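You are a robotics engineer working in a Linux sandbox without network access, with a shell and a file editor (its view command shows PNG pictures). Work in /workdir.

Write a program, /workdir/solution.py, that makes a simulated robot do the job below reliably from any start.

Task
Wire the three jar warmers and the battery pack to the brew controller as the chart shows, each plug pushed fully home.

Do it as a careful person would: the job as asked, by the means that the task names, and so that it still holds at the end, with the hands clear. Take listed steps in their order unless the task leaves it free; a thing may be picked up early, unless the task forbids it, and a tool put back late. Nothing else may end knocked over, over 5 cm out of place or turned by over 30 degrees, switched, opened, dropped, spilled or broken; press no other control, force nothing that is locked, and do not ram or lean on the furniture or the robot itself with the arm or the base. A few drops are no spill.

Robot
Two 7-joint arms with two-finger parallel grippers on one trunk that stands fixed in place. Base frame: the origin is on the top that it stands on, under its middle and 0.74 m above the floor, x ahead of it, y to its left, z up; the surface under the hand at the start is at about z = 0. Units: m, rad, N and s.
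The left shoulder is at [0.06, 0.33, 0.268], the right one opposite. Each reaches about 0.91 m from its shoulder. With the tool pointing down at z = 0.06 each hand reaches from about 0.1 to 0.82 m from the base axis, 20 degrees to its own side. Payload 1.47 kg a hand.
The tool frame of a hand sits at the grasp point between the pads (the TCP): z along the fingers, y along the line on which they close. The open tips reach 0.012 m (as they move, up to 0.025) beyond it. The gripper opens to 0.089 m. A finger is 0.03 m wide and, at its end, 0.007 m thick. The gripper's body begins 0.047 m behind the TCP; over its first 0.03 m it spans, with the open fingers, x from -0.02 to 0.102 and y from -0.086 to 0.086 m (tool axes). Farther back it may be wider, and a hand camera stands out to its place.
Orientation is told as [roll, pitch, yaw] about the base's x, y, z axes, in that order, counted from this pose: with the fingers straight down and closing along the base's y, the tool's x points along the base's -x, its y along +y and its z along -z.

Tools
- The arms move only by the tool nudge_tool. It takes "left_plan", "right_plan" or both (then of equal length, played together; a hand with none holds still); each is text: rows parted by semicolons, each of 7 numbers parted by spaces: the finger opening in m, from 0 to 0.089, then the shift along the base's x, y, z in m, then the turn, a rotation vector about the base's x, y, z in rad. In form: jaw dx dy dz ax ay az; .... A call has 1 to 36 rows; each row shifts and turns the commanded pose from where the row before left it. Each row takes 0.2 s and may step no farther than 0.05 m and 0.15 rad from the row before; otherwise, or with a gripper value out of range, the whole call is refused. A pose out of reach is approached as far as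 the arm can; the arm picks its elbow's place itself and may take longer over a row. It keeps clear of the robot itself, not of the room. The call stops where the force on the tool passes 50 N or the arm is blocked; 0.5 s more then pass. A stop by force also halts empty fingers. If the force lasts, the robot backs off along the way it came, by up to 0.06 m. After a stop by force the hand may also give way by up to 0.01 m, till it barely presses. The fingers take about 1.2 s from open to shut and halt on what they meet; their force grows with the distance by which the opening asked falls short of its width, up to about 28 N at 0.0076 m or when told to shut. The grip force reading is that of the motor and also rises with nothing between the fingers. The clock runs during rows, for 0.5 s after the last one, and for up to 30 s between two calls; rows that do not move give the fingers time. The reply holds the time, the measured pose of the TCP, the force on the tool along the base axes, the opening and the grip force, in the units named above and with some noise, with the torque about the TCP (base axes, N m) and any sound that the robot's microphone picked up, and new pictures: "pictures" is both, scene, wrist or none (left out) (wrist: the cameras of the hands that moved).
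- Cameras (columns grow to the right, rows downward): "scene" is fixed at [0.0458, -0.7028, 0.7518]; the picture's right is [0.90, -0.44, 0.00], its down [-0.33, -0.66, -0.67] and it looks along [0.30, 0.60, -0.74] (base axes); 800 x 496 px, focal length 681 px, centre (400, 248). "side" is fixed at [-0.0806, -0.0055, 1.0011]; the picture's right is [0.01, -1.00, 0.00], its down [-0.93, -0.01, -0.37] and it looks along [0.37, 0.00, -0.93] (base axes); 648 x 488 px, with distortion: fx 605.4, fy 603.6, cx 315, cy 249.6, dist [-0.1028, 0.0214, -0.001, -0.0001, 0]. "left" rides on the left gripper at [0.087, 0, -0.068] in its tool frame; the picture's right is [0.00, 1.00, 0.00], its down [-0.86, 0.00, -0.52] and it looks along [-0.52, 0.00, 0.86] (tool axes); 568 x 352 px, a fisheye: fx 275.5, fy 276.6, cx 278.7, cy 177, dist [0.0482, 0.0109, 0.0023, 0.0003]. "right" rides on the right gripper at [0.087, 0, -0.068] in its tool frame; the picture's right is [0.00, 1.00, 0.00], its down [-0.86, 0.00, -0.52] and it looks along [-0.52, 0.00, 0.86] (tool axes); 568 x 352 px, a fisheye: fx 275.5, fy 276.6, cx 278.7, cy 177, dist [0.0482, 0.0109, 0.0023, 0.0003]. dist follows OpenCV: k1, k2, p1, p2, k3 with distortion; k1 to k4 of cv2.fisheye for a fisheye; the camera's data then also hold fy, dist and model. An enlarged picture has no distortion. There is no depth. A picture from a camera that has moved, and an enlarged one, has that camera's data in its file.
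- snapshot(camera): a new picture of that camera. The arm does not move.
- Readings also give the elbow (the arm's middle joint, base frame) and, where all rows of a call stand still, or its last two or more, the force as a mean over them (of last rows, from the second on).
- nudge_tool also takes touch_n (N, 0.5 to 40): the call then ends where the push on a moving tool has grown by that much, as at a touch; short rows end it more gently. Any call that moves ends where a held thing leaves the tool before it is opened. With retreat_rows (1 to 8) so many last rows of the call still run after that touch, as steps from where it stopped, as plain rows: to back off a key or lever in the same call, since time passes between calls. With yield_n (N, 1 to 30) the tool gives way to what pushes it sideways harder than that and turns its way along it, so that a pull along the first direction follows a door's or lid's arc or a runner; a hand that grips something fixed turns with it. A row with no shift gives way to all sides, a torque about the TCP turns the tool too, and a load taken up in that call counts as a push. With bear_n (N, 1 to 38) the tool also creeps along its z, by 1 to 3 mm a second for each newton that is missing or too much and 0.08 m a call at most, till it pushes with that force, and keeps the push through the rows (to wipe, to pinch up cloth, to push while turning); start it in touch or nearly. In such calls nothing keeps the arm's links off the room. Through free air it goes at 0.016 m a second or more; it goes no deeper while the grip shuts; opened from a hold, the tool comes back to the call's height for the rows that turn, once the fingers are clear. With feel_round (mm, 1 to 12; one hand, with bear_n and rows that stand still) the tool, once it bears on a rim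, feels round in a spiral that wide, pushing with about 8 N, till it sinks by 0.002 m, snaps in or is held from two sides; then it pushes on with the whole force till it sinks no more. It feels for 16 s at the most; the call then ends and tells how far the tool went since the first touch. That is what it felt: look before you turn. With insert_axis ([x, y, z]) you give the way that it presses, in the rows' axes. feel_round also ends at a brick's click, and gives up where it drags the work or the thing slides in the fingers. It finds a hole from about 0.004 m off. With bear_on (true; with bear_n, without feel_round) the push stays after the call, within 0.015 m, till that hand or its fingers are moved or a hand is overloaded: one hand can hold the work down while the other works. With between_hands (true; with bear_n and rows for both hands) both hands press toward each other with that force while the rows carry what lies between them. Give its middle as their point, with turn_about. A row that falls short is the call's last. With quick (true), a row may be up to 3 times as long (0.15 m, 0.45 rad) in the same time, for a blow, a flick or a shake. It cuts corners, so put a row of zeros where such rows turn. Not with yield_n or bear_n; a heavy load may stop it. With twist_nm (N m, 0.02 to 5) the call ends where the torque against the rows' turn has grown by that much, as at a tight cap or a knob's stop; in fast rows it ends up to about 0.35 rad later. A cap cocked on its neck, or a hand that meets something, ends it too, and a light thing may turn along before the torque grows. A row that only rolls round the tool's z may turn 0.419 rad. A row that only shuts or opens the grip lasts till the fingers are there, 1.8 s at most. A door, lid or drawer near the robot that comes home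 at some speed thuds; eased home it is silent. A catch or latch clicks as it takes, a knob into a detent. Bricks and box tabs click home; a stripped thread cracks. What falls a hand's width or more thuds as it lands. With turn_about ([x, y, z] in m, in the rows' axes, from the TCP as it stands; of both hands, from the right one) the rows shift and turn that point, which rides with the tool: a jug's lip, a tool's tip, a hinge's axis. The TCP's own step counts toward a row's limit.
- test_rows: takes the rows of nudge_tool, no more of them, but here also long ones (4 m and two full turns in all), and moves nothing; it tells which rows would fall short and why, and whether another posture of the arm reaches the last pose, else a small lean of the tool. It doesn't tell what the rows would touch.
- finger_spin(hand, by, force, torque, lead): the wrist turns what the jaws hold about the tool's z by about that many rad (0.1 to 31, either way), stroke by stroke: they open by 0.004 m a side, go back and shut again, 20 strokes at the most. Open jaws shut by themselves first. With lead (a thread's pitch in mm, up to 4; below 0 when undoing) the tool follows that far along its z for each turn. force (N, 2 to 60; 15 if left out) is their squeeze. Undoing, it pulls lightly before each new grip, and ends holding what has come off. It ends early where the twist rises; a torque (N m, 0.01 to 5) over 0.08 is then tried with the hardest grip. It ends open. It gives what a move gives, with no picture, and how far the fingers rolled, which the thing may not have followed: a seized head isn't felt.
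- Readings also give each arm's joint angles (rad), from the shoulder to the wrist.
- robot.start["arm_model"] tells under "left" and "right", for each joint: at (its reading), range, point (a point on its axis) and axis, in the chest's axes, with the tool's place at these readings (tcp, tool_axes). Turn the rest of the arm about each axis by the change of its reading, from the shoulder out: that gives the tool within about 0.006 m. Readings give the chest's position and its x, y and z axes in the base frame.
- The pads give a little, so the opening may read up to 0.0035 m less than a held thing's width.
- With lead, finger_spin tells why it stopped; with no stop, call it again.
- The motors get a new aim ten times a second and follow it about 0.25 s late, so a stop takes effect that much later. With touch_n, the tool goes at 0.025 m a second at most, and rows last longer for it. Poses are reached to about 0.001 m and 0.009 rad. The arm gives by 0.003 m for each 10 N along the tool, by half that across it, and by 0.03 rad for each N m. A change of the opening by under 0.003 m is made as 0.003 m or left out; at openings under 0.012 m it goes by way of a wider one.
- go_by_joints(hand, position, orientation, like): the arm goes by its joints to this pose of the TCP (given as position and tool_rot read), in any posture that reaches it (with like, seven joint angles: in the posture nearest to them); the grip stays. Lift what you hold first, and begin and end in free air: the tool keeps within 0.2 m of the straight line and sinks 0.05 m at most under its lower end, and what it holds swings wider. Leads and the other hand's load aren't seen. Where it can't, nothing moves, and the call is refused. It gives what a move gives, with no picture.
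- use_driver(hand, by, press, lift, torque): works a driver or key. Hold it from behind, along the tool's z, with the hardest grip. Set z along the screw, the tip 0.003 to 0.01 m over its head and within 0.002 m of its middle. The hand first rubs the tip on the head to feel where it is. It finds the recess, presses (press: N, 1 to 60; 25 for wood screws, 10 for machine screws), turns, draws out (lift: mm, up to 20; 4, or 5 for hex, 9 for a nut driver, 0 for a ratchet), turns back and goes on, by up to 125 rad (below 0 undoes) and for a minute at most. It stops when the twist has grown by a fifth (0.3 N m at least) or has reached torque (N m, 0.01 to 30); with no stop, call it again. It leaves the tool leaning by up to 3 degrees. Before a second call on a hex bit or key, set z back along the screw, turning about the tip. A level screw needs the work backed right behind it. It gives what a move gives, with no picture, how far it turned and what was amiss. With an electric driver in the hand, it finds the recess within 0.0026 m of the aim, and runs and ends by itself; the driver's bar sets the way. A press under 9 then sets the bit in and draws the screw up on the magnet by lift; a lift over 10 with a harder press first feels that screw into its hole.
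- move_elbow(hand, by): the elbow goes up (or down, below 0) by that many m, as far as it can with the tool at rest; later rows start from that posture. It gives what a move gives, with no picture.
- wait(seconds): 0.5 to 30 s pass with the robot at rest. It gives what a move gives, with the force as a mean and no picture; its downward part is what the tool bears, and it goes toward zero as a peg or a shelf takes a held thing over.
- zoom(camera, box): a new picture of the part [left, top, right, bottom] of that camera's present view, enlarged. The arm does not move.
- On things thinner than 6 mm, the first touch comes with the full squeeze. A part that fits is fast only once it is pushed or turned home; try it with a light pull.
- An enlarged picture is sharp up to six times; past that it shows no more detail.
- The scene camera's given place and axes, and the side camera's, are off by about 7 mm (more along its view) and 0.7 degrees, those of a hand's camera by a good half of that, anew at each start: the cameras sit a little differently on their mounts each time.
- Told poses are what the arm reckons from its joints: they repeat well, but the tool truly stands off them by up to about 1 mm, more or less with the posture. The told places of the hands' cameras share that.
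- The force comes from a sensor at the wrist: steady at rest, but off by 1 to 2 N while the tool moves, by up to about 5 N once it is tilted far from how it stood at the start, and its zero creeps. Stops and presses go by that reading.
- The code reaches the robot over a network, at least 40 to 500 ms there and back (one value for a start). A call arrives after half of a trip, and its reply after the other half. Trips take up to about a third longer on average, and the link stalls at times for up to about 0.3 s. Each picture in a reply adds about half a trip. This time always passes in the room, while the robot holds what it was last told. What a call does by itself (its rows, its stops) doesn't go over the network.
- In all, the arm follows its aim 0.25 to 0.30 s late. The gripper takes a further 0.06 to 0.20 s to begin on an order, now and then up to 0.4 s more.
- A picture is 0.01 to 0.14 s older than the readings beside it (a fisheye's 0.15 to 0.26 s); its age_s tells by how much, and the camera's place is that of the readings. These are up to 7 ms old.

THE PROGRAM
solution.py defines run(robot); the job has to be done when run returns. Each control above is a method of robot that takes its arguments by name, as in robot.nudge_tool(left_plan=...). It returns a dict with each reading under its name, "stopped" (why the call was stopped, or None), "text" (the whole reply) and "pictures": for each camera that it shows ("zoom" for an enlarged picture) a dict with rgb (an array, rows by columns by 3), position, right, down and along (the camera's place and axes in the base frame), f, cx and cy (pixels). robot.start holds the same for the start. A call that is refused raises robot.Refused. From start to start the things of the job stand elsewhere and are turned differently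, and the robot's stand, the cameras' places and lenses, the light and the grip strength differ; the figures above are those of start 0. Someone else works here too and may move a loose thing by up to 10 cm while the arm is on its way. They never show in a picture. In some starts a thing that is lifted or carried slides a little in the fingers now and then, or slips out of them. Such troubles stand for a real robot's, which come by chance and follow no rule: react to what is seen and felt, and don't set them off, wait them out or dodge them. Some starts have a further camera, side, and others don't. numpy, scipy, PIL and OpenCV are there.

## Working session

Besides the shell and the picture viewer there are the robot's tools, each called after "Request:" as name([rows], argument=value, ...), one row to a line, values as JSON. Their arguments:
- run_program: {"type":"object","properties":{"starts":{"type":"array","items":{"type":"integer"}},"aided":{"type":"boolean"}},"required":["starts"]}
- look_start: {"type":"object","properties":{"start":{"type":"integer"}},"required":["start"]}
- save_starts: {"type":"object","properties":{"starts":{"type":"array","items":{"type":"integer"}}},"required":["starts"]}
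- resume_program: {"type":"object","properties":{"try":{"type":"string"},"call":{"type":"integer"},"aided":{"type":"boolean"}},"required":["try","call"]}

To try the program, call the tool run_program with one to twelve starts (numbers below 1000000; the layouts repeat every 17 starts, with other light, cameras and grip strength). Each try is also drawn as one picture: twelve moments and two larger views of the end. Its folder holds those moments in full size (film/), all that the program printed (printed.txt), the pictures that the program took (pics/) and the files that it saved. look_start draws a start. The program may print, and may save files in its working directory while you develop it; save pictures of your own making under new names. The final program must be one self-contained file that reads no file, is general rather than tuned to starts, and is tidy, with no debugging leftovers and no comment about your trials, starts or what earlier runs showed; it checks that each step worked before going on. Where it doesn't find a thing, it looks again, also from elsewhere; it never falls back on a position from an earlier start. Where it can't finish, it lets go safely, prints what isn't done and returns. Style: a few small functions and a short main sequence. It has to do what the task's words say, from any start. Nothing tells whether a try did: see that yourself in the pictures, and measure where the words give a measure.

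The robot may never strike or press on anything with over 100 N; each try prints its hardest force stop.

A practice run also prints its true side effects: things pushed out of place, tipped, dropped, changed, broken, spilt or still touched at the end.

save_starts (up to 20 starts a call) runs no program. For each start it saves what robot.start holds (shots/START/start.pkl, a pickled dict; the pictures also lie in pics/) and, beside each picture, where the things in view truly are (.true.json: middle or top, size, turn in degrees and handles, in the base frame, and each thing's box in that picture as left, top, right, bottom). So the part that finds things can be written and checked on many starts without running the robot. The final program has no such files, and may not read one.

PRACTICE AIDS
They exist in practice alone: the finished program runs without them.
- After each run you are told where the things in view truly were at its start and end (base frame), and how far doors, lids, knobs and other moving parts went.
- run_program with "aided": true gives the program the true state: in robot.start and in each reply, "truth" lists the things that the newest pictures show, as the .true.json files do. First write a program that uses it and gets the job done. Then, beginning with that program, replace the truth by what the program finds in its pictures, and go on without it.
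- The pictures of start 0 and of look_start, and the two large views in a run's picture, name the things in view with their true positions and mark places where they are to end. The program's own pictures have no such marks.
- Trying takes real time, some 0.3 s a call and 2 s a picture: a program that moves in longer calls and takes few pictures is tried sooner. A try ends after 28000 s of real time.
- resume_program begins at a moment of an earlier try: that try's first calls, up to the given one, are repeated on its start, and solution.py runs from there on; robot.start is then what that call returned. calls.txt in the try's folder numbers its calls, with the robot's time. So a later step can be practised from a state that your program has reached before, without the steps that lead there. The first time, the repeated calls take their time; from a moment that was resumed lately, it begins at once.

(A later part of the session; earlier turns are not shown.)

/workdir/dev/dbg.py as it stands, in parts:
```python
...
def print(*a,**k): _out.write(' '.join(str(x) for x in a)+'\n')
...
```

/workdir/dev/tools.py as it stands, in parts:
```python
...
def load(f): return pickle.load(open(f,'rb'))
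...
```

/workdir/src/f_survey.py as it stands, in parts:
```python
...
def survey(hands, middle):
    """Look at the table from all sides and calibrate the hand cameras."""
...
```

```bash
cd /workdir && cat src/j_plug.py src/z_main.py; cat dev/dbg.py dev/mk.sh dev/lg.py dev/pl.py dev/pics.py dev/top.py
```

```text
# ---------------------------------------------------------------- plugging in

def tip(hand):
    """Where the tip of a held plug is."""
    return hand.held.carried(hand.position, attitude(hand.angles)).along(PIN[hand.held.colour])


def tip_at(hand, point, angles):
    """The pose that puts the tip of a held plug at a point."""
    return point - attitude(angles) @ hand.held.along(PIN[hand.held.colour]), angles


def push(hand, zero, snapped, limit):
    """Push a plug down in short steps, giving way to side loads and to its slant.

    True if it snapped in and does not spring back, as it would with a cord caught under it."""
    for _ in range(18):
        force, torque = hand.load - zero
        slant = (torque - np.cross(tip(hand) - hand.position, force)) @ attitude(hand.angles)[:, 1]
        print('  pushed', tip(hand) - HOME[0], force, slant, hand.angles[1], snapped)
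        swing = np.clip(0.2 * (slant - np.clip(slant, -0.07, 0.07)), -0.025, 0.025)
        swing *= not snapped and abs(hand.angles[1] + swing + LEAN) < 0.17
        missing = (22 if snapped else limit) - force[2]
        if missing < 0 and abs(swing) < 0.008:
            break
        shift = force * [0.00027, 0.00027, 0] - UP * min(0.0008 * (missing > 0) + missing * 0.0002, 0.0025)
        snapped |= "snap" in hand.go(*tip_at(hand, tip(hand) + shift, hand.angles + [0, swing, 0]), seconds=0.4)["text"]
    deepest = hand.position[2]
    for _ in range(3):
        hand.go(hand.position + (hand.load - zero)[0] * [0.00025, 0.00025, 0.00028], touch_n=40)
    print('  eased', tip(hand) - HOME[0], (hand.load - zero)[0], (hand.position[2] - deepest) * 1000)
    return snapped and hand.position[2] - deepest < 0.00045


HOME = [0]


def ways_in(room, step):
    """Places on the device in front of a socket from which a plug can slide up to it, under the cords that hang there."""
    position, angles = over_socket(step, PIN[step.hand.held.colour])
    posts = [post for post in room.posts if np.linalg.norm(post[:2] - step.socket[:2]) > 0.001]
    shifts = [room.devices[0].spot(right, -front) - room.devices[0].origin
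              for right, front in ((0, 27), (13, 20), (-13, 20), (0, 13), (-13, 27), (13, 27))]
    gaps = [min(clearance((position + shift * share, angles), posts) for share in (-0.3, 0.3, 0.7, 1)) for shift in shifts]
    return [shift for shift, gap in zip(shifts, gaps) if gap >= min(max(gaps), 0.001)]


def touch_down(hand, point, angles):
    """Lower the tip of a held plug slowly toward a point, until it meets something."""
    return hand.go(*tip_at(hand, point, angles), seconds=(tip(hand) - point)[2] / 0.006, touch_n=7)


def find_hole(hand, hole, way, angles, reach):
    """Touch down beside a socket, slide over to it and feel for it: the level of its rim, and whether the plug snapped in."""
    touch_down(hand, hole + way - UP * 0.009, angles)
    hole = np.append(hole[:2], tip(hand)[2])
    print('  level', tip(hand) - HOME[0])
    for share, seconds in ((1, 0), (-0.3, 2), (0, 0.8)):
        hand.go(*tip_at(hand, hole + way * share + UP * 0.003, angles), seconds=seconds)
    reply = touch_down(hand, hole - UP * (PIN[hand.held.colour] + 0.002), angles)
    print('  touched', tip(hand) - HOME[0])
    if tip(hand)[2] > hole[2] - 0.0025:
        reply = hand.go(seconds=1, bear_n=12, feel_round=reach, insert_axis=[0, 0, -1])
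        print('  felt', tip(hand) - HOME[0], hand.angles, bool(reply["stopped"]))
        if "snap" not in reply["text"]:
            reply = hand.go(*tip_at(hand, tip(hand), angles), seconds=1, touch_n=25)
    return hole[2], "snap" in reply["text"]


def press_home(room, step):
    """Bring a held plug to its socket, feel it in and push it home; after a miss it comes in another way."""
    hand, pin, ways = step.hand, PIN[step.hand.held.colour], ways_in(room, step)
    hole, angles = step.socket.copy(), over_socket(step, 0)[1]
    HOME[0] = step.socket
    carry(step, ways[0])
    for attempt in range(6):
        way = ways[attempt % len(ways)]
        hand.go(*tip_at(hand, np.append((hole + way)[:2], tip(hand)[2]), angles), seconds=1)
        note_grip(hand, 'hover', step.socket + way)
        zero = hand.load
        rim, snapped = find_hole(hand, hole, way, angles, min(6 + 3 * attempt, 12))
        if tip(hand)[2] < rim - 0.0015:
            home = push(hand, zero, snapped, 30 if attempt < 2 else 37) and tip(hand)[2] < rim - pin + 0.001
            note_grip(hand, 'pressed' if home else 'jammed', step.socket)
            if home:
                return hand.held, hand.position, hand.angles
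            hole[:2], angles[1] = tip(hand)[:2], hand.angles[1]
        hand.go(hand.position + UP * 0.04, seconds=2, touch_n=40)
    hand.go(hand.position + UP * 0.06, touch_n=10)
    hand.held = None
    raise Trouble("a plug would not go home")


def over_socket(step, height):
    position, angles = upright(step.hand.held, step.socket, step.yaw)
    return position + UP * height, angles


def carry(step, shift):
    """Bring a plug down beside its socket; if the other hand holds the other end, it keeps the cord above."""
    hand, holder, swing = step.hand, step.hand.other, min(abs(step.yaw), 0.5)
    position, angles = over_socket(step, PIN[hand.held.colour] + 0.012)
    if holder.held:
        above = step.socket + [0.05, (0.04 + 0.02 * swing) * holder.side, -0.05 - 0.015 * swing]
        for height in (0.155, 0):
            move([(hand, position + shift + UP * height, angles, None), (holder, *holding(holder, above + UP * height), None)],
                 seconds=3)
    else:
        hand.go(position + shift + UP * 0.085, angles, seconds=4)
        hand.go(position + shift, angles, seconds=2)


def unplug(hand, held, position, angles):
    """Take a plug out again, in the grip in which it went in."""
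    hand.go(position + UP * 0.22, angles, BODY[held.colour][held.quarters()] + 0.01)
    hand.go(position + UP * 0.05, angles, seconds=2)
    hand.go(position, angles, seconds=2, touch_n=10)
    hand.grip(held)
    hand.go(position + UP * 0.04, angles, seconds=3, touch_n=40)
    hand.go([0.3, position[1], 0.45], angles * UP, touch_n=12)


def ready(hand):
    """Whether a hand holds its plug in the grip for plugging in."""
    return hand.held.axes[2, 2] > np.cos(LEAN) - 0.01


def get_ready(steps):
    """Give each hand a plug in the grip for plugging in, with the first one below.

    Changing places twists the cord, so the plug that comes down is let go and caught anew; only a hand that
    has to be turned right round keeps it, since it cannot pass under the other one."""
    first = steps[0]
    while True:
        lower, upper = sorted(steps, key=lambda step: step.hand.position[2] if step.hand.held else 0)
        if not lower.hand.held:
            catch(lower.hand, lower.quarters)
        elif not ready(lower.hand):
            let_go(lower.hand)
        elif ready(upper.hand) and lower is first and abs(lower.hand.angles[2] - first.yaw) < 2:
            return
        elif ready(upper.hand) and upper is first and abs(first.yaw) > 2:
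            change_places(lower.hand, first.yaw)
        else:
            change_places(lower.hand, 0)
            let_go(upper.hand)


def get_clear(room):
    """Take the empty hands to their waiting places, and a held plug up from the devices."""
    for hand in sorted(room.hands, key=lambda hand: bool(hand.held)):
        try:
            if not hand.held:
                let_go(hand)
                withdraw(room, hand)
                hand.rest()
            elif hand.position[2] < 0.15:
                hand.go(hand.position + UP * 0.05, seconds=2)
        except (Trouble, hand.robot.Refused) as trouble:
            print(trouble)


def connect(room, steps):
    """Plug in both ends of the lead that a hand holds, going back a stage after each setback."""
    seated, setbacks = [], 0
    while len(seated) < 2:
        try:
            if seated and not steps[1].hand.held:
                unplug(steps[0].hand, *seated[0])
                seated.clear()
            if not seated:
                get_ready(steps)
            step = steps[len(seated)]
            seated.append(press_home(room, step))
            room.posts.append(plug_post(step.socket))
            let_go(step.hand)
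            if "pop" in withdraw(room, step.hand)["text"]:
                seated.pop()
                raise Trouble("a plug was pulled out again")
        except Trouble as trouble:
            print('TROUBLE', trouble, room.hands[0].robot.n); room.hands[0].robot.snapshot(camera='scene')
            setbacks += 1
            get_clear(room)
            if len(seated) == 1 and setbacks > 8:
                steps[1].hand.held = None
                raise Stuck("a lead is in at one end only")
            if not seated and (setbacks > 3 or not any(hand.held for hand in room.hands)):
                raise Trouble("the lead has to be taken up anew")


def empty_hands(room):
    """Lay down what the hands hold and take them to their waiting places."""
    lower, upper = sorted(room.hands, key=lambda hand: hand.position[2])
    if upper.held:
        lower.held = None
    get_clear(room)
    for hand in room.hands:
        if hand.held:
            try:
                lay_down(room, hand)
            except Trouble as trouble:
                print(trouble)
                hand.held = None
                get_clear(room)


def lay_wire(room, options):
    """Take up a lead and lay the wire of its colour that suits the hand that took it."""
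    colour = min(options, key=lambda option: option[0] + 3 * room.misses[option[1].colour])[1].colour
    room.misses[colour] += 1
    picker = pick(room, colour)
    room.misses[colour] = 0
    _, wire, steps = min((option for option in options if option[1].colour == colour),
                         key=lambda option: option[0] + 2 * (option[2][0].hand is not picker))
    print('WIRE',wire.name,[(s.hand.name,round(np.degrees(s.yaw)),s.quarters) for s in steps],'picker',picker.name,'call',picker.robot.n)
    connect(room, steps)
    return wire


class Room:
    """The hands, the devices, the posts that the hands keep clear of, and what has been tried in picking leads up."""

    def __init__(self, hands, devices):
        self.hands, self.devices = hands, devices
        self.posts = fixed_posts(devices[2:])
        self.middle = devices[0].origin[1] - 0.02
        self.tried, self.misses = [], dict.fromkeys(BODY, 0)


# ---------------------------------------------------------------- the job

def list_wires(hands, views, devices):
    """The seven wires, each with its two sockets."""
    controller, battery, *warmers = devices
    row = controller.sockets["red", 1] - controller.sockets["white", 0]
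    facing = np.arctan2(-row[0], row[1])
    wires = [Wire(f"{colour} lead {n}", colour, (warmer.sockets[colour, 0], controller.sockets[colour, n]), facing)
             for colour, warmer, n in study_chart(hands, views, controller, warmers)]
    return wires + [Wire("power lead", "white", (controller.sockets["white", 0], battery.sockets["white", 0]), facing)]


def look_round(hands):
    """Find the devices and read the chart, from other places if need be."""
    for middle in (-0.07, -0.03, -0.11):
        try:
            move([(hand, np.append(hand.position[:2], 0.37), None, None) for hand in hands])
            for hand in hands:
                hand.rest()
            views = survey(hands, middle)
            devices = find_devices(views)
            return Room(hands, devices), list_wires(hands, views, devices)
        except Trouble as trouble:
            print(trouble)
    raise Stuck("the devices or the chart could not be made out")


def wire_up(room, wires):
    """Lay the wires in the order that leaves the hands most room; returns those that are done."""
    ranking, done = planner(room.hands, wires, list(room.posts)), frozenset()
    for _ in range(len(wires) + 12):
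        try:
            for hand in room.hands:
                hand.rest()
            if len(done) == len(wires):
                break
            done |= {lay_wire(room, ranking(done))}
        except (Trouble, Stuck, room.hands[0].robot.Refused) as trouble:
            print('TROUBLE2', trouble, room.hands[0].robot.n); room.hands[0].robot.snapshot(camera='scene')
            empty_hands(room)
            if isinstance(trouble, Stuck):
                break
    return done


def standing(room, wires):
    """Those of the wires whose plugs are both seen to stand in their sockets."""
    views = look_from(room.hands, room.middle, SURVEY[1:2] + SURVEY[4:5])
    for hand in room.hands:
        hand.rest()

    def seen(socket, colour):
        points = socket + np.outer(np.linspace(0.006, 0.024, 10), UP)[None]
        shares = [np.mean(coloured(view.sample(points), colour) > 0) for view in views]
        print('SEEN', colour, socket, shares)
        return sorted(shares)[-2] > 0.5

    return [wire for wire in wires if all([seen(socket, wire.colour) for socket in wire.sockets])]


def run(robot):
    left, right = Hand(robot, "left"), Hand(robot, "right")
    left.other, right.other = right, left
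    try:
        room, wires = look_round([left, right])
    except (Stuck, robot.Refused) as trouble:
        print(f"Nothing is wired: {trouble}")
        return
    keep('survey',dict(mounts=[h.mount for h in room.hands],gains=[h.gain for h in room.hands],devices=[(d.origin,d.facing,d.sockets) for d in room.devices]))
    done = standing(room, wire_up(room, wires))
    missing = [wire.name for wire in wires if wire not in done]
    print("Not done: " + ", ".join(missing) if missing else "All seven leads are plugged in.")


# ======== development wrapper (not part of the final program)
import pickle as _pk, time as _time
_out=open('log.txt','w',buffering=1)
def print(*a,**k): _out.write(' '.join(str(x) for x in a)+'\n')
class _Log:
    def __init__(s, robot):
        s._r=robot; s.start=robot.start; s.Refused=robot.Refused; s.n=0; s.t=0; s.last=robot.start; s.truth=[]
    def __getattr__(s, name):
        fn=getattr(s._r,name)
        def call(**kw):
            s.n+=1; t0=_time.time()
            rep=fn(**kw)
            if 't' in rep: s.t=rep['t']; s.last=rep
            if name in('zoom','snapshot'): print(f'  [{s.n}] {name} {kw.get("camera")}'); 
            elif 'left_position' in rep:
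                o={k:v for k,v in kw.items() if not k.endswith('_plan')}
                txt=''
                for h in('left','right'):
                    if h+'_plan' in kw or kw.get('hand')==h:
                        txt+=f" {h[0].upper()} p{rep[h+'_position']} r{rep[h+'_tool_rot']} f{rep[h+'_contact_force']} m{rep[h+'_wrist_torque']} w{rep[h+'_gripper_width']}/{rep[h+'_finger_force']} q{[round(v,2) for v in rep[h+'_joint angles']]}"
                extra=[l for l in rep['text'].split('\n') if not l.startswith(('stops so','t:','left_','right_','chest','left joints','right joints'))]
                print(f'  [{s.n}] t={s.t} {name}{txt} {o or ""} {extra or ""}')
            else: print(f'  [{s.n}] {name}: {rep["text"][:400]}')
            if 'truth' in rep: s.truth=rep['truth']
            return rep
        return call
_run=run
def run(robot):
    np.set_printoptions(precision=4,suppress=True,linewidth=200)
    try: return _run(_Log(robot))
    except Exception as e:
        import traceback; print(traceback.format_exc()); err=repr(e)
    raise RuntimeError(err)
#!/bin/bash
# usage: dev/mk.sh main.py [nodebug]
cd /workdir
cat src/[a-y]*.py $1 > solution.py; [ -z "$2" ] && cat dev/state.py >> solution.py
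[ -z "$2" ] && cat dev/dbg.py >> solution.py
python -m py_compile solution.py && wc -l solution.py
import sys,re
run=sys.argv[1]; a=int(sys.argv[2]) if len(sys.argv)>2 else 0; b=int(sys.argv[3]) if len(sys.argv)>3 else 9999
n=0
for l in open(f'/workdir/runs/{run}/log.txt'):
    m=re.match(r'  \[(\d+)\]',l)
    if m: n=int(m[1])
    if not a<=n<=b or re.search(r'\] (zoom|snapshot|test_rows: every)',l): continue
    l=re.sub(r"'stops so far[^']*',? ?",'',l); l=re.sub(r"\{'hand'.*?\}",'',l)
    l=re.sub(r' q\[.*?\]','',l); l=re.sub(r'(?<![0-9])0\.','.',l.replace('nudge_tool ','')).replace(', ',',').replace('the commanded pose is now the measured one','')
    print(l.rstrip()[:330])
# one line per insertion attempt: pl.py RUNPREFIX [filter]
import sys,re,glob
def nums(s): return [float(x) for x in re.findall(r'-?\d+\.\d*(?:e[-+]?\d+)?',s)]
for d in sorted(glob.glob(f'/workdir/runs/{sys.argv[1]}*')):
    out=[];cur=None
    for l in open(d+'/log.txt'):
        if l.startswith('GRIP hover'):
            if cur: out.append(cur+' MISS')
            m=re.match(r'GRIP hover (\w+) (\w+) call (\d+) width (\S+) truth (.*?) \(\'front',l)
            cur=f"{m[3]} {m[1][0]} {m[2][0]} {m[5].replace(' ','')}"
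        elif l.startswith('  level'):
            v=nums(l); cur+=f" L({v[0]*1000:.0f},{v[1]*1000:.0f}){v[2]*1000:.1f}"
        elif l.startswith('  touched'):
            v=nums(l); cur+=f" T{v[2]*1000:.1f}"
        elif l.startswith('  felt'):
            v=nums(l); cur+=f" F({v[0]*1000:.1f},{v[1]*1000:.1f},{v[2]*1000:.1f}){'' if 'True' in l else 'x'}"
        elif l.startswith('  pushed'):
            v=nums(l); cur+=f" {v[2]*1000:.1f}/{v[5]:.0f}{'s' if 'True' in l else ''}"+(f"m{v[6]:.2f}" if abs(v[6])>0.09 else '')
        elif l.startswith('  eased'):
            cur+=" E%.2f"%float(l.split()[-1])
        elif l.startswith(('GRIP pressed','GRIP jammed')):
            m=re.search(r'truth (.*?) \(\'front',l); out.append(cur+(' OK ' if 'pressed' in l else ' JAM ')+m[1].replace(' ','')); cur=None
        elif l.startswith('TROUBLE'):
            if cur: out.append(cur+' FAIL'); cur=None
            out.append(l.strip())
        elif l.startswith(('Not done','All seven','Nothing')): out.append(l.strip())
        elif 'heard:' in l and re.search(r'heard: [a-z,\s]*(pop|thud)',l): out.append('   '+l.split()[0]+re.search(r"heard: [a-z, ]*",l)[0])
    print('==',d[-10:],sum(' OK ' in o for o in out),'ok')
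    for o in out:
        if len(sys.argv)>2 and sys.argv[2] in o or len(sys.argv)<3 and ' OK ' not in o: print(re.sub(r'(?<![0-9])0\.','.',o)[:420])
# python dev/pics.py cols height RUN:call ...
import sys,re,glob,cv2,numpy as np
cols,H=int(sys.argv[1]),int(sys.argv[2]); ims=[]
for a in sys.argv[3:]:
    run,n=a.split(':'); d=f'/workdir/runs/{run}'
    calls=[int(m[1]) for l in open(d+'/log.txt') if (m:=re.match(r'  \[(\d+)\] (zoom|snapshot)',l))]
    files=sorted((f for f in glob.glob(d+'/pics/*') if f.endswith(('.png','.jpg')) and not f.split('/')[-1].startswith('000')),key=lambda f:int(f.split('/')[-1].split('_')[0]))
    k=max(i for i,c in enumerate(calls) if c<=int(n)); im=cv2.imread(files[k]); im=cv2.resize(im,(im.shape[1]*H//im.shape[0],H),interpolation=cv2.INTER_AREA)
    cv2.putText(im,f'{run[-2:]}:{calls[k]}',(4,18),0,0.6,(0,255,255),2); ims.append(im)
rows=[np.hstack(ims[i:i+cols]) for i in range(0,len(ims),cols)]; W=max(r.shape[1] for r in rows)
cv2.imwrite('/workdir/dev/v/m.jpg',np.vstack([np.pad(r,((0,0),(0,W-r.shape[1]),(0,0))) for r in rows]))
# python dev/top.py RUN:call ...   top-down maps from the find_lead looks before that call
import sys,re,json,pickle
from off import *
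from picof import picof
ims=[]
for a in sys.argv[1:]:
    run,n=a.split(':'); P=picof(run); S=pickle.load(open(f'/workdir/runs/{run}/survey.pkl','rb'))
    picks=[int(m[1]) for l in open(f'/workdir/runs/{run}/log.txt') if (m:=re.match(r'WIRE.* call (\d+)',l)) and int(m[1])<=int(n)]
    cs=[c for c in P if c<picks[-1]][-3:-1]
    for k,c in enumerate(cs):
        d=json.load(open(P[c][:-4]+'.json')); d['rgb']=cv2.imread(P[c])[...,::-1]
        v=View(d,S['mounts'][k],S['gains'][k]); o=S['devices'][0][0]
        p=Patch(o+[0.07,-0.02,0],0,0.2,0.4,0.000625); im=np.uint8(np.clip(v.sample(p.points),0,255))[...,::-1].copy()
        cv2.putText(im,f'{run[-2:]}:{c}',(4,18),0,0.6,(0,255,255),2); ims.append(im)
cv2.imwrite('/workdir/dev/v/m.jpg',np.vstack([np.hstack(ims[i:i+2]) for i in range(0,len(ims),2)]))
```

```bash
cd /workdir && cat dev/state.py; for s in 116 117 118 119 121 123 125 126 127; do echo == $s; grep -A0 '^SEEN' runs/032_start$s/log.txt | awk '{print}' | python -c "
import sys,re
for l in sys.stdin:
    v=[float(x) for x in re.findall(r'float64\(([\d.]+)\)',l)] or [float(x) for x in re.findall(r'[\d.]+',l.split(']')[1])]
    print(l.split()[1][0],v,end=' | ') if sorted(v)[1]<0.95 else None
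print()"; done
```

```text
# ======== dev state helpers
def restore(robot, folder):
    S=_pk.load(open(f'/workdir/runs/{folder}/survey.pkl','rb'))
    if 'left' not in robot.start.get('pictures',{}) or 'right' not in robot.start['pictures']:
        robot.start=dict(robot.wait(seconds=0.5)); robot.start['pictures']={n:robot.snapshot(camera=n)['pictures'][n] for n in ('left','right')}
    hands=[Hand(robot,'left'),Hand(robot,'right')]
    hands[0].other,hands[1].other=hands[::-1]
    for h,m,g in zip(hands,S['mounts'],S['gains']): h.mount,h.gain=m,g
    ds=[Device(f,*d) for f,d in zip((CONTROLLER,BATTERY,WARMER,WARMER,WARMER),S['devices'])]
    return hands,ds,S
def keep(name,obj): _pk.dump(obj,open(name+'.pkl','wb'))
def truth(robot,colour):
    return [(t['centre'],t.get('yaw'),t.get('tilt')) for t in getattr(robot,'truth',[]) if t['name']==colour+' plug' and t['centre'][2]>0.012]
_N=[0]
def _near(robot,colour,point):
    T=truth(robot,colour)
    if not T: return None
    c=min(T,key=lambda t:np.linalg.norm(np.array(t[0])-point))
    return np.round((np.array(c[0])-point)*1000,1).tolist(),c[1:]
def note_catch(catcher,plug,fit):
    print('CATCH',catcher.name,plug.colour,'call',catcher.robot.n,'fit %.2f'%fit,'front',plug.front,'way',plug.axes[:,2],'truth',_near(catcher.robot,plug.colour,plug.along(-0.014)))
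def note_grip(hand,label,socket=None):
    plug=hand.held.carried(hand.position,attitude(hand.angles))
    hand.look(plug.along(-0.005),0.22)
    print('GRIP',label,hand.name,hand.held.colour,'call',hand.robot.n,'width',hand.width,'truth',_near(hand.robot,plug.colour,plug.along(-0.014)),'' if socket is None else ('front-socket',np.round((plug.front-socket)*1000,1).tolist()))
def dev_wires(ds):
    controller,battery,*warmers=ds
    warmers=sorted(warmers,key=lambda w:-w.origin[1])
    wires=[Wire(f'{"LMR"[k]}-{c}{n}',c,(w.sockets[c,0],controller.sockets[c,n]),controller.facing) for k,(w,n) in enumerate(zip(warmers,(2,1,3))) for c in('red','blue')]
    return wires+[Wire('power','white',(controller.sockets['white',0],battery.sockets['white',0]),controller.facing)]
== 116
w [0.5, 1.0, 1.0, 0.5] | w [1.0, 0.0, 0.0, 0.6] | 
== 117
w [0.5, 0.8, 0.5, 0.6] | w [1.0, 1.0, 0.0, 0.7] | b [1.0, 0.6, 1.0, 0.9] | 
== 118
w [0.4, 0.1, 1.0, 0.7] | w [0.3, 1.0, 0.0, 0.7] | b [0.4, 1.0, 0.3, 1.0] | 
== 119
w [0.4, 0.3, 1.0, 0.6] | w [0.5, 0.3, 0.0, 0.6] | b [0.0, 1.0, 0.5, 1.0] | 
== 121
w [0.1, 0.8, 0.5, 0.5] | w [1.0, 0.0, 0.0, 1.0] | 
== 123
w [1.0, 0.8, 0.0, 0.7] | 
== 125
w [0.5, 0.4, 0.5, 0.8] | w [0.4, 0.0, 0.0, 1.0] | r [1.0, 0.7, 1.0, 0.9] | 
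== 126
w [0.3, 0.6, 0.5, 0.9] | w [1.0, 0.7, 0.0, 0.8] | b [1.0, 1.0, 0.7, 0.7] | 
== 127
w [0.5, 1.0, 0.5, 0.6] | w [1.0, 1.0, 0.0, 0.6] | 
```

```bash
cd /workdir && python dev/lg.py 032_start122 600 640; ls runs/032_start122 | head -20
```

```text
  [600] t=1402.1 L p[.2995,-.0002,.2688] r[-.33,-.806,.127] f[.5,.3,.0] m[-.05,.05,-.05] w.0453/.1
  [601] t=1404.1 L p[.3403,.005,.2686] r[-.337,-.794,.131] f[.1,.3,-.2] m[-.05,.0,-.04] w.0453/.1
  [602] t=1405.9 L p[.3401,.0051,.2684] r[-.335,-.794,.131] f[.0,.7,-.3] m[-.1,-.02,-.07] w.0129/27.6
GRIP caught left red call 603 width .0129 truth None
  [604] t=1410.1 L p[.2759,-.0283,.2349] r[.003,-.733,.0] f[.2,.4,.1] m[-.06,.05,-.02] w.0129/27.8 R p[.3654,-.0295,.469] r[-.014,1.051,-1.581] f[-1.7,-.7,1.5] m[-.17,-.14,-.22] w.0129/27.8
  [605] t=1413.9 L p[.2754,-.0275,.081] r[-.002,-.722,.005] f[.4,.0,.3] m[-.03,.04,-.03] w.0129/27.3 R p[.3656,-.03,.3147] r[.003,1.049,-1.565] f[-1.5,-1.0,1.5] m[-.13,-.12,-.19] w.0129/28.0
  [606] t=1415.7 L p[.2753,-.0275,.0811] r[-.005,-.731,.007] f[.1,.3,.6] m[-.05,.03,-.04] w.0129/28.5
GRIP hover left red call 607 width .0129 truth None ('front-socket',[-.2,.1,21.9])
  [608] t=1419.5 L p[.2757,-.0284,.0714] r[.0,-.721,.002] f[1.0,.3,2.9] m[.01,.16,-.05] w.0129/28.4 {'touch_n': 7} ["stopped in row 13 (left hand): the force on the tool changed by as much as was asked; the commanded pose now lies on the row's line,as far along as the tool got"]
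  level [-.0272 -.0007  .003 ]
  [609] t=1420.5 L p[.2749,-.0273,.0733] r[.007,-.738,-.004] f[1.1,.0,.8] m[.0,.06,-.02] w.0129/28.2
  [610] t=1423.3 L p[.31,-.0275,.0745] r[-.004,-.738,.005] f[-.4,.3,-.1] m[-.06,.0,-.03] w.0129/27.8
  [611] t=1424.9 L p[.3025,-.0278,.0743] r[.0,-.73,.012] f[.6,.2,-.4] m[-.05,.01,-.04] w.0129/27.7
  [612] t=1427.6 L p[.3025,-.0282,.0669] r[-.004,-.729,.005] f[-.1,.0,-.2] m[-.09,-.01,-.06] w.0129/27.9 {'touch_n': 7} ["stopped in row 10 (left hand): the force on the tool changed by as much as was asked; the commanded pose now lies on the row's line,as far along as the tool got"]
  touched [-.     -.0006 -.0014]
  pushed [-.     -.0006 -.0014] [-.2 -.3 -.8] -.05854928965354391 -.7290000000000001 False
  [613] t=1428.8 L p[.3025,-.0281,.0669] r[-.007,-.729,.009] f[-1.1,.1,5.2] m[-.12,.0,-.08] w.0129/28.1
  pushed [-.     -.0006 -.0014] [-1.2 -.2  4.6] -.019854583747792132 -.7290000000000001 False
  [614] t=1430.0 L p[.3024,-.0282,.066] r[-.007,-.731,.009] f[-1.8,1.0,9.2] m[-.07,.01,-.06] w.0129/28.1
  pushed [-.0001 -.0007 -.0022] [-1.9  .7  8.6] .013497919154894344 -.7309999999999999 False
  [615] t=1431.2 L p[.3022,-.0284,.0652] r[-.011,-.735,.012] f[-.8,.6,12.4] m[-.01,-.08,-.01] w.0129/27.4
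  pushed [-.0001 -.001  -.003 ] [-.9  .3 11.8] .008006497400771844 -.7349999999999999 False
  [616] t=1432.3 L p[.3023,-.0283,.0644] r[-.01,-.737,.014] f[-1.8,2.0,17.7] m[.02,-.07,-.02] w.0129/28.0
  pushed [ .0001 -.0008 -.0037] [-1.9  1.7 17.1] .04828722723231522 -.7370000000000001 False
  [617] t=1433.5 L p[.3018,-.0282,.0604] r[-.009,-.736,.01] f[-.8,1.4,13.8] m[-.01,-.14,-.03] w.0129/27.7  ['heard: snap']
  pushed [-.0005 -.0008 -.0078] [-.9  1.1 13.2] -.03257751702166706 -.7359999999999998 True
  [618] t=1434.7 L p[.3016,-.0282,.0601] r[-.01,-.742,.014] f[.7,1.7,17.3] m[.0,-.27,-.05] w.0129/28.2
  pushed [-.0004 -.0007 -.008 ] [ .6  1.4 16.7] -.04975592576398768 -.742 True
  [619] t=1435.9 L p[.3016,-.0283,.0601] r[-.009,-.742,.012] f[-2.4,2.4,23.4] m[.13,-.27,.01] w.0129/28.0
  pushed [-.0004 -.0008 -.008 ] [-2.5  2.1 22.8] -.09673953688832386 -.742 True
  [620] t=1437.0 L p[.3016,-.0281,.0601] r[-.011,-.74,.009] f[3.1,-3.0,5.5] m[-.05,-.3,-.05] w.0129/27.7 {'touch_n': 40}
  [621] t=1438.0 L p[.3018,-.0282,.0602] r[-.007,-.737,.007] f[2.3,-2.3,.8] m[-.07,-.17,-.07] w.0129/28.2 {'touch_n': 40}
  [622] t=1439.0 L p[.3019,-.0283,.0602] r[-.005,-.733,.005] f[-.5,-1.4,2.3] m[-.03,-.11,-.04] w.0129/28.0 {'touch_n': 40}
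  eased [-.0005 -.0008 -.008 ] [-.6 -1.7  1.7] .09999999999999593
GRIP pressed left red call 623 width .0129 truth None ('front-socket',[-.5,-.7,1.0])
  [624] t=1441.0 L p[.3015,-.0271,.0592] r[-.002,-.724,.003] f[.4,.0,.3] m[-.03,.05,-.02] w.0189/.1
  [625] t=1443.0 L p[.3021,-.0274,.1089] r[-.004,-.723,.004] f[-.5,-.4,-1.6] m[-.02,.0,-.06] w.0192/.7
  [626] t=1445.8 L p[.2842,.0153,.1771] r[-.009,-.687,-.051] f[.5,-9.2,-5.8] m[-.12,.29,-.28] w.0183/.0  ['stopped in row 10 (left hand): the force on the tool passed its limit at 62 N (the readings are from after the stop); ']
TROUBLE the left hand fell short of its goal (stopped in row 10 (left hand): the force on the tool passed its limit at 62 N (the readings are from after the stop); ) 626
  [628] t=1448.8 L p[.2817,.0101,.1712] r[-.019,-.672,-.068] f[.5,-15.3,-16.2] m[-.4,.41,-.39] w.0528/.0
  [629] t=1451.2 L p[.2476,.0212,.2279] r[-.002,-.705,-.038] f[.0,.2,-.3] m[-.05,-.02,-.02] w.0552/.1
the left hand fell short of its goal (None)
  [630] t=1457.9 R p[.2658,.037,.2292] r[.005,-.043,-.585] f[.0,-1.8,-.2] m[.01,-.16,-.02] w.0132/28.1  ['right hand out of reach,approached as far as the arm can: row 29 (row 29: the arm would meet the other arm; short by .007 m and .07 rad)','stopped in row 30 (right hand): the force on the tool passed its limit at 52 N (the r
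TROUBLE the right hand fell short of its goal (stopped in row 30 (right hand): the force on the tool passed its limit at 52 N (the readings are from after the stop) (hand on the other arm); ) 630
  [632] t=1459.9 L p[.2396,.0267,.2197] r[-.049,-.815,.023] f[-.1,-.1,-.2] m[-.02,.0,-.02] w.0888/.0
  [633] t=1462.3 L p[.1964,.0281,.26] r[-.061,-.819,.03] f[-.4,.1,-3.2] m[-.18,-.09,.02] w.0885/.1
  [634] t=1464.8 L p[.2028,.0732,.287] r[-.031,-.838,.021] f[.1,1.2,-.2] m[-.1,.02,-.09] w.0888/.9  ['stopped in row 8 (right hand): the force on the tool passed its limit at 68 N (the readings are from after the stop) (hand on the other arm); ']
the left hand fell short of its goal (stopped in row 8 (right hand): the force on the tool passed its limit at 68 N (the readings are from after the stop) (hand on the other arm); )
  [635] t=1467.4 R p[.266,.0633,.2473] r[-.012,-.089,-.604] f[35.3,-3.2,30.4] m[1.65,4.8,-2.01] w.0129/27.9  ['right hand out of reach,approached as far as the arm can: row 9 (row 9: the arm would meet the other arm; short by .011 m and .087 rad)']
TROUBLE the right hand fell short of its goal (None) 635
  [637] t=1468.8 L p[.1957,.0744,.2779] r[-.085,-.873,.098] f[-35.8,2.2,-30.6] m[-1.13,-1.73,1.68] w.0891/1.1
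  [638] t=1470.8 L p[.1761,.078,.2916] r[-.102,-.866,.114] f[.3,-.1,.5] m[-.02,.08,.01] w.0888/.1  ['stopped in row 6 (right hand): the force on the tool passed its limit at 54 N (the readings are from after the stop) (hand on the other arm); ']
the left hand fell short of its goal (stopped in row 6 (right hand): the force on the tool passed its limit at 54 N (the readings are from after the stop) (hand on the other arm); )
  [639] t=1473.4 R p[.2493,.079,.255] r[.016,-.145,-.483] f[29.7,3.1,34.4] m[1.05,4.89,-1.89] w.0129/27.8  ['right hand out of reach,approached as far as the arm can: row 9 (row 9: the arm would meet the other arm; short by .009 m and .07 rad)']
TROUBLE the right hand fell short of its goal (None) 639
calls.txt
film
film.png
log.txt
pics
printed.txt
solution.py
survey.pkl
```

```bash
cd /workdir && python dev/lg.py 032_start126 536 560 | cut -c1-260; python dev/pics.py 2 496 032_start122:627 032_start122:631 032_start126:543 032_start122:623
```

```text
  [536] t=1182.8 L p[.3029,-.0267,.0594] r[-.018,-.733,.014] f[2.4,-3.9,6.7] m[.08,-.03,.1] w.0128/27.6 {'touch_n': 40}
  [537] t=1183.7 L p[.3029,-.0266,.0594] r[-.019,-.731,.014] f[3.7,-5.8,.8] m[.01,-.01,.08] w.0128/27.6 {'touch_n': 40}
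  [538] t=1184.5 L p[.303,-.0268,.0594] r[-.012,-.729,.01] f[.7,-2.8,3.5] m[.08,.07,.09] w.0128/28.1 {'touch_n': 40}
  eased [ .0004  .0001 -.0092] [ 1.  -1.7  2.4] .0
GRIP pressed left red call 539 width .0128 truth None ('front-socket',[.5,.2,-.2])
  [540] t=1186.3 L p[.3029,-.0259,.0585] r[-.012,-.729,.01] f[-.1,-1.3,.9] m[.16,.09,.14] w.0188/.2
  [541] t=1188.2 L p[.3023,-.0253,.1082] r[-.003,-.726,.002] f[-.4,-1.4,-.4] m[.13,.11,.08] w.0192/.0
  [542] t=1190.9 L p[.2853,.0176,.1724] r[.007,-.679,-.063] f[-1.0,-7.2,-6.2] m[.11,.21,.0] w.0192/.1  ['stopped in row 10 (left hand): the force on the tool passed its limit at 63 N (the readings are from after the stop); ']
TROUBLE the left hand fell short of its goal (stopped in row 10 (left hand): the force on the tool passed its limit at 63 N (the readings are from after the stop); ) 542
  [544] t=1193.8 L p[.2845,.0167,.1716] r[.003,-.677,-.059] f[-.3,-1.6,.6] m[.19,.03,.14] w.056/.0
  [545] t=1196.1 L p[.2486,.0209,.2212] r[.005,-.695,-.052] f[-.1,-1.3,.8] m[.17,.07,.14] w.056/.0
  [546] t=1199.9 L p[.2783,.0706,.2598] r[.005,-.695,-.052] f[-.3,-1.4,.4] m[.16,.01,.13] w.056/.0
  [547] t=1207.4 L p[.3306,.4002,.3596] r[.004,-.002,1.571] f[.4,-1.1,.2] m[.15,.07,.01] w.056/.0
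  [548] t=1208.3 go_by_joints L p[.3305,.4002,.3595] r[.002,-.004,1.571] f[.5,-1.2,.4] m[.18,.09,.0] w.056/.0
  [549] t=1216.2 R p[.1929,.0629,.1806] r[.002,-.595,-.202] f[.7,.1,-.5] m[-.03,.07,-.02] w.0132/28.3
  [550] t=1219.1 R p[.1796,.0703,.1693] r[.003,-.731,-.091] f[.6,-.3,-.9] m[.01,.01,.02] w.0132/28.8
  [551] t=1221.8 R p[.1787,.0695,.084] r[.004,-.731,-.089] f[.8,-.1,-.7] m[.0,.04,.01] w.0132/28.4
  [552] t=1223.5 R p[.1787,.0697,.0841] r[-.009,-.731,-.082] f[.7,-.7,-.6] m[.06,.04,.06] w.0132/27.7
GRIP hover right red call 553 width .0132 truth None ('front-socket',[-.2,-.4,20.5])
  [554] t=1227.0 R p[.1789,.0698,.0732] r[-.007,-.731,-.085] f[.8,-.4,-.6] m[.02,.04,.03] w.0132/27.8 {'touch_n': 7} ["stopped in row 13 (right hand): the force on the tool changed by as much as was asked; the commanded pose now lies on the row's line,as far a
  level [-.027   .0127  .0006]
  [555] t=1227.9 R p[.1788,.0694,.0761] r[.005,-.73,-.094] f[.6,-.7,-.7] m[.06,.02,.06] w.0132/28.1
  [556] t=1230.5 R p[.2139,.0536,.076] r[.005,-.73,-.094] f[.8,-.2,-.5] m[.0,.06,.02] w.0132/28.0
  [557] t=1232.0 R p[.2055,.0573,.0763] r[-.007,-.731,-.086] f[.6,-.3,-1.0] m[.02,-.01,.03] w.0128/28.7
  [558] t=1233.6 R p[.2058,.0557,.0723] r[-.012,-.729,-.084] f[.7,-2.5,-1.9] m[-.1,.05,-.02] w.0128/27.9 {'touch_n': 7} ["stopped in row 5 (right hand): the force on the tool changed by as much as was asked; the commanded pose now lies on the row's line,as far
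  touched [-.0002 -.0016 -.0003]
  [559] t=1251.0 R p[.2043,.0533,.0681] r[.023,-.763,-.031] f[5.0,2.3,5.4] m[.12,-.27,.06] w.0132/27.7 {'bear_n': 12,'feel_round': 6,'insert_axis': [0,0,-1]} ['the right tool went since the first touch: [-.0013,-.0026,-.0026]']
  felt [-.0002 -.002  -.004 ] [ .023 -.763 -.031] False
  [560] t=1252.7 R p[.2059,.0549,.0686] r[-.002,-.729,-.091] f[4.0,2.2,6.4] m[.1,-.2,.08] w.0132/28.1 {'touch_n': 25}
  pushed [-.     -.0021 -.004 ] [3.3 2.9 7. ] -.01926529088404558 -.7289999999999999 False
```

View /workdir/dev/v/m.jpg

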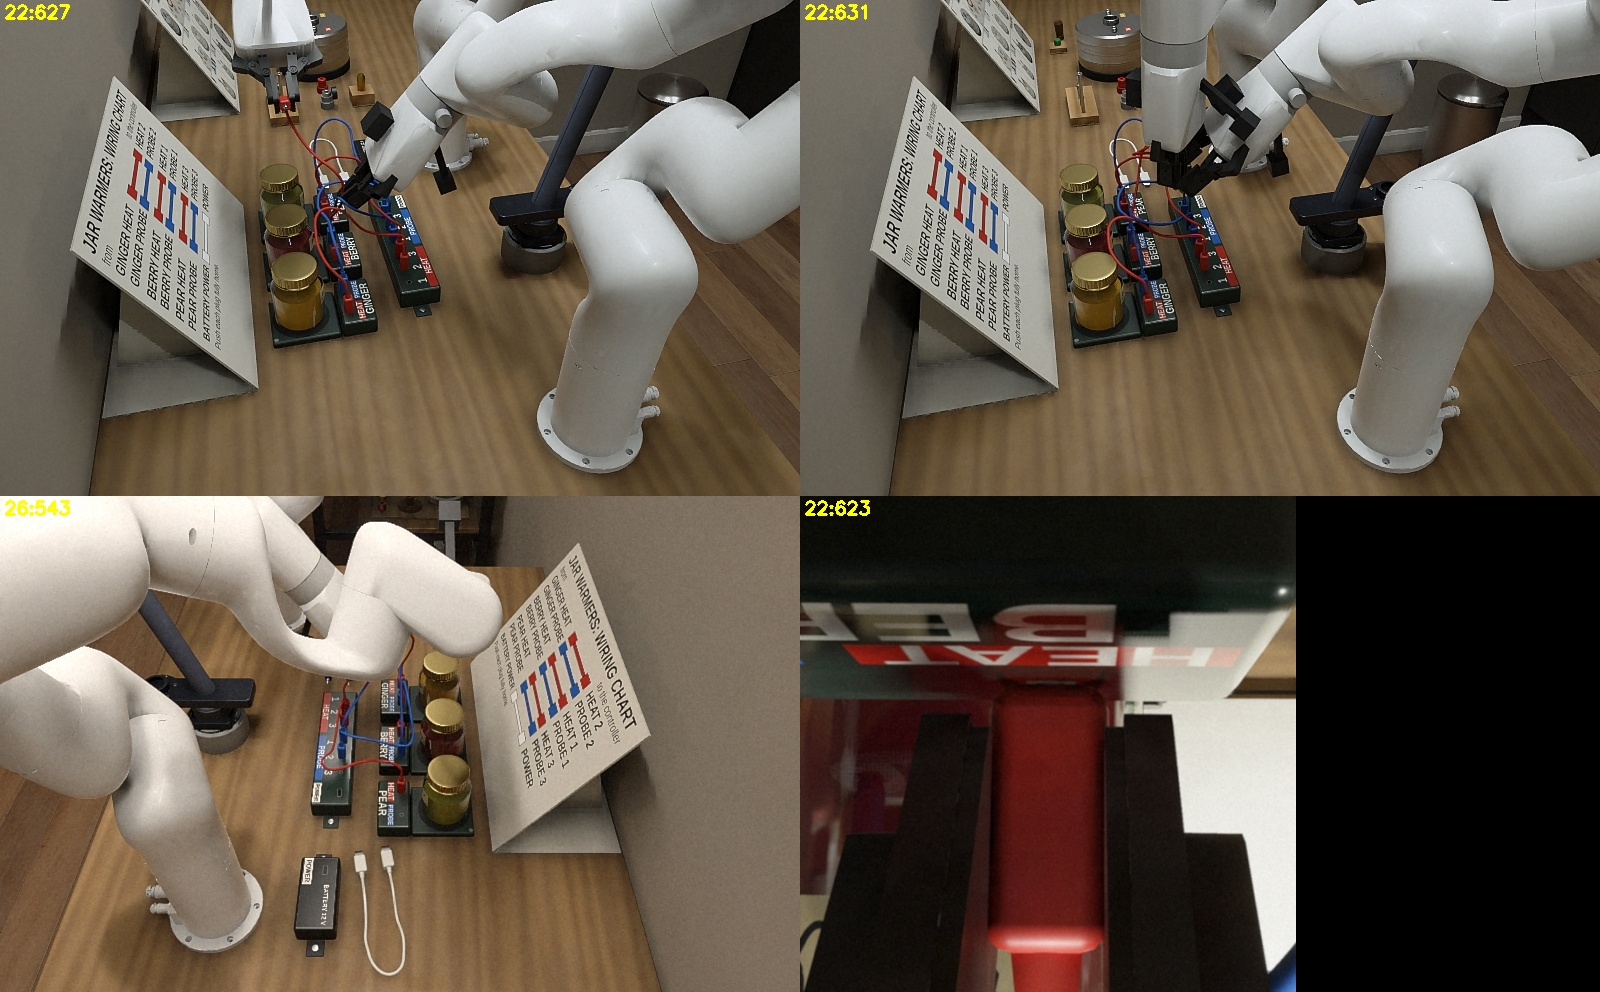

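```bash
cd /workdir && for s in 116 117 118 119 120 121 122 123 124 125 126 127; do echo == $s $((s%17)) $(python -c "
import pickle
S=pickle.load(open('runs/032_start$s/survey.pkl','rb')); print(S['devices'][0][0].round(3))"); grep '^WIRE' runs/032_start$s/log.txt | sed -e "s/WIRE //; s/ lead//; s/[(',)]//g; s/left/L/g; s/right/R/g; s/ 0\]/]/; s/picker //; s/call //" | tr '\n' ';'; echo; done
```

```text
== 116 14 [ 0.184 -0.128 0.031]
red 1 [R -10 0 L 15] R 39;power [L 270 1 R -180] R 144;blue 1 [L 0 0 R -20] L 254;red 3 [L -15 0 R -10] L 355;blue 3 [L -20 0 R -45] L 464;blue 2 [R 5 0 L -10] R 572;red 2 [L 0 0 R 0] L 680;
== 117 15 [ 0.284 -0.029 0.033]
red 1 [L 0 0 R 0] L 39;blue 1 [L 0 0 R 0] L 145;red 3 [L 0 0 R 0] L 302;blue 3 [L 0 0 R -5] L 407;blue 2 [R 0 0 L 0] R 512;red 2 [R 0 0 L 0] R 619;power [L 0 0 R -180] R 723;
== 118 16 [ 0.233 -0.029 0.032]
red 1 [R 0 0 L 0] R 39;blue 1 [L 0 0 R 0] L 140;red 3 [L 0 0 R 0] L 245;blue 3 [L 0 0 R -10] L 348;blue 2 [R 5 0 L 0] R 456;red 2 [L 0 0 R 0] L 563;power [L 0 0 R -180] R 671;
== 119 0 [ 0.234 -0.028 0.03 ]
red 1 [R 0 0 L 0] R 39;blue 1 [L 0 0 R 0] L 138;red 3 [L 0 0 R 0] L 243;blue 3 [L 0 0 R -10] L 345;blue 2 [R 5 0 L 0] R 451;red 2 [L 0 0 R 0] L 559;power [L 0 0 R -180] R 683;
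== 120 1 [ 0.284 -0.029 0.031]
red 1 [R -5 0 L 0] R 39;blue 1 [L 0 0 R 0] L 141;red 3 [L 0 0 R 0] L 243;blue 3 [L 0 0 R -5] L 351;blue 2 [R 0 0 L 0] R 461;red 2 [L 5 0 R 0] L 570;power [L 0 0 R -180] R 1286;
== 121 2 [ 0.285 -0.079 0.031]
red 1 [L 0 0 R 0] L 39;blue 1 [L 0 0 R 0] L 146;red 3 [L 0 0 R 0] L 254;blue 3 [L 0 0 R -20] L 357;blue 2 [R -15 0 L 0] R 465;red 2 [R 0 0 L 0] R 574;power [L 0 0 R -180] R 679;
== 122 3 [ 0.184 -0.029 0.031]
blue 1 [L 0 0 R 10] L 39;red 3 [L 0 0 R -30] L 143;blue 3 [L 0 0 R -10] L 248;blue 2 [R 0 0 L 0] R 355;red 2 [R 0 0 L -15] R 460;red 1 [L 0 0 R -5] L 565;
== 123 4 [ 0.183 -0.029 0.031]
blue 1 [L 0 0 R 10] L 39;red 3 [R -15 0 L -25] R 145;blue 3 [L 0 0 R -10] L 249;blue 2 [R 0 0 L 0] R 356;red 2 [L 0 0 R -15] L 461;red 1 [L 0 0 R -5] L 565;power [L 0 0 R -180] R 670;
== 124 5 [ 0.234 -0.028 0.032]
red 1 [R 0 0 L 0] R 39;blue 1 [L 0 0 R 0] L 138;red 3 [L 0 0 R 0] L 242;blue 3 [L 0 0 R -10] L 344;blue 2 [R 5 0 L 0] R 450;red 2 [L 0 0 R 0] L 557;power [L 0 0 R -180] R 810;
== 125 6 [0.234 0.022 0.031]
red 1 [R 0 0 L 5] R 39;blue 1 [L 0 0 R 0] L 142;red 3 [L 0 0 R 0] L 248;blue 3 [L 0 0 R 0] L 354;blue 2 [R 5 0 L 0] R 456;red 2 [L 5 0 R 0] L 563;power [L 0 0 R -180] R 670;
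== 126 7 [ 0.183 -0.028 0.031]
blue 1 [L 0 0 R 10] L 39;red 3 [R -15 0 L -25] R 146;blue 2 [R 0 0 L 0] R 249;red 2 [L 0 0 R -15] L 376;red 1 [L 0 0 R -5] L 481;blue 3 [L 0 0 R -10] L 589;power [L 0 0 R -180] R 852;
== 127 8 [ 0.283 -0.029 0.033]
red 1 [L 0 0 R 0] L 39;blue 1 [L 0 0 R 0] L 147;red 3 [R -15 0 L 0] R 252;blue 3 [L 0 0 R -5] L 355;blue 2 [R 0 0 L 0] R 463;red 2 [L 5 0 R 0] L 574;power [L 0 0 R -180] R 678;
```

```bash
cd /workdir && python dev/pl.py 032_start124 ' ' | cut -c1-330 | sed -n 1,30p
```

```text
== 2_start124 14 ok
81 r r None L(-27,0)-.7 T-4.7 -4.7/0 -4.7/7 -6.0/11 -7.8/11 -10.1/11sm.10 -10.2/17s -10.3/22sm.25 E.20 OK None
105 l r None L(-27,-0)-1.3 T-3.3 F(1.1,-.1,-10.8) -10.8/1s -10.9/9s -10.8/18s -10.9/22sm-.10 E.20 OK None
180 l b None L(-28,-1)-2.4 T-10.6 -10.6/0 -10.5/5 -10.8/9 -12.1/13 -14.6/13 -16.1/13s -16.2/18s -16.2/22s E.10 OK None
205 r b None L(-28,0)-.1 T-1.9 F(2.0,-.5,-8.9) -8.9/-0 -9.0/8m-.11 -9.8/14 -10.8/16m-.10 -13.0/17sm-.22 -14.1/19sm-.17 -14.0/26sm-.17 E.10 OK None
284 l r None L(-27,-0).9 T-1.1 F(-1.4,.1,-3.8)x -4.0/14 -3.9/17 -4.4/21 -8.8/17s -8.9/21s -8.9/23s E.00 OK None
309 r r None L(-20,-13)-.6 T-.5 F(1.0,-.8,-5.7)x -5.7/5 -6.1/19 -9.0/17s -10.2/19s -10.2/23sm-.13 E.30 OK None
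386 l b None L(-27,-0).1 T-.8 F(-.9,.3,-8.6) -8.6/-0 -8.5/4 -8.6/8 -8.6/12 -8.9/15 -9.6/18 -12.8/16s -13.6/17s -13.6/19s -13.6/23sm.09 E.10 OK None
415 r b None L(-27,0)-.4 T-9.0 -9.0/0 -8.9/8m.09 -9.9/9 -11.5/13 -13.5/11s -14.0/17s -13.9/24s E.20 OK None
492 r b None L(-27,0)-.8 T-.9 F(3.3,-1.4,-10.8) -10.8/0 -10.8/6 -12.0/11 -13.7/11s -14.8/12s -14.8/20s -14.9/21s -14.9/23s E.20 OK None
519 l b None L(-26,-0)-.8 T-8.5 -8.5/-1 -8.4/5 -8.6/10 -9.1/12 -10.4/15 -10.9/16 -14.5/15s -14.6/20sm-.10 -14.6/22sm-.11 -14.6/23s E.20 OK None
599 l r None L(-26,-1).9 T-3.5 -3.5/0 -3.5/4 -4.4/9 -5.3/13 -5.7/16 -6.5/20 -6.9/26 -6.8/27 -6.9/29m.11 -6.9/31 E.10 JAM None
620 l r None L(-19,-13)-.1 T-4.2 -4.2/0 -4.3/6 -5.0/11 -5.9/14 -6.3/16 -6.7/21 -7.1/25 -8.1/27s E1.10 JAM None
   [637]heard: pop
639 l r None L(-20,11)-.1 T-4.7 -4.7/0 -4.7/4 -5.1/10 -5.6/11 -6.2/15 -6.9/20 -7.3/25 -7.6/30m.11 -7.6/32m.12 -7.8/37 E.80 JAM None
660 l r None L(-12,-1)-.4 T-4.7 -4.7/0 -4.7/6 -5.3/10 -6.3/13 -6.7/16 -7.3/20m.10 -7.8/25m.13 -7.8/30 -7.8/34 -7.9/37m.11 E.70 JAM None
681 l r None L(-26,12)-.4 T-4.9 -4.9/0m.11 -5.0/6 -5.2/10 -6.5/13 -7.0/17 -7.3/21m.10 -9.2/23s E.80 JAM None
   [697]heard: pop
699 l r None L(-26,-14)1.4 T-3.3 -3.3/0 -3.3/6 -3.6/10 -4.9/13 -5.2/17 -6.1/21 -6.4/25 -6.6/30 -10.8/15m.16 -10.9/32 -10.9/36 -10.9/37 E.70 JAM None
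TROUBLE a plug would not go home 721
747 l r None L(-27,-1)1.9 T-2.3 -2.3/0 -2.3/6 -2.7/9 -4.2/12 -4.6/16 -5.3/18 -5.6/23 -6.1/27 -6.7/26sm-.11 E.40 OK None
773 r r None L(-13,0)-.2 T-3.4 -3.4/1 -3.3/5 -4.2/9 -5.4/14 -5.8/16 -7.9/15 -10.0/16sm-.10 -10.0/20sm-.11 -10.0/25s E.30 OK None
886 l w None L(-28,0)-1.1 T-3.1 F(-.5,.7,-5.2)x -5.5/7 -5.5/13 -6.1/16 -6.1/21 -9.9/16s -10.0/20sm-.13 -10.0/25sm-.16 E.10 OK None
912 r w None L(-27,-0)2.0 T-.9 -.9/-2 -1.0/7m.09 -2.3/11m.11 -3.0/15 -5.7/12s -6.8/19s -6.8/23sm-.14 E.20 OK None
All seven leads are plugged in.
```

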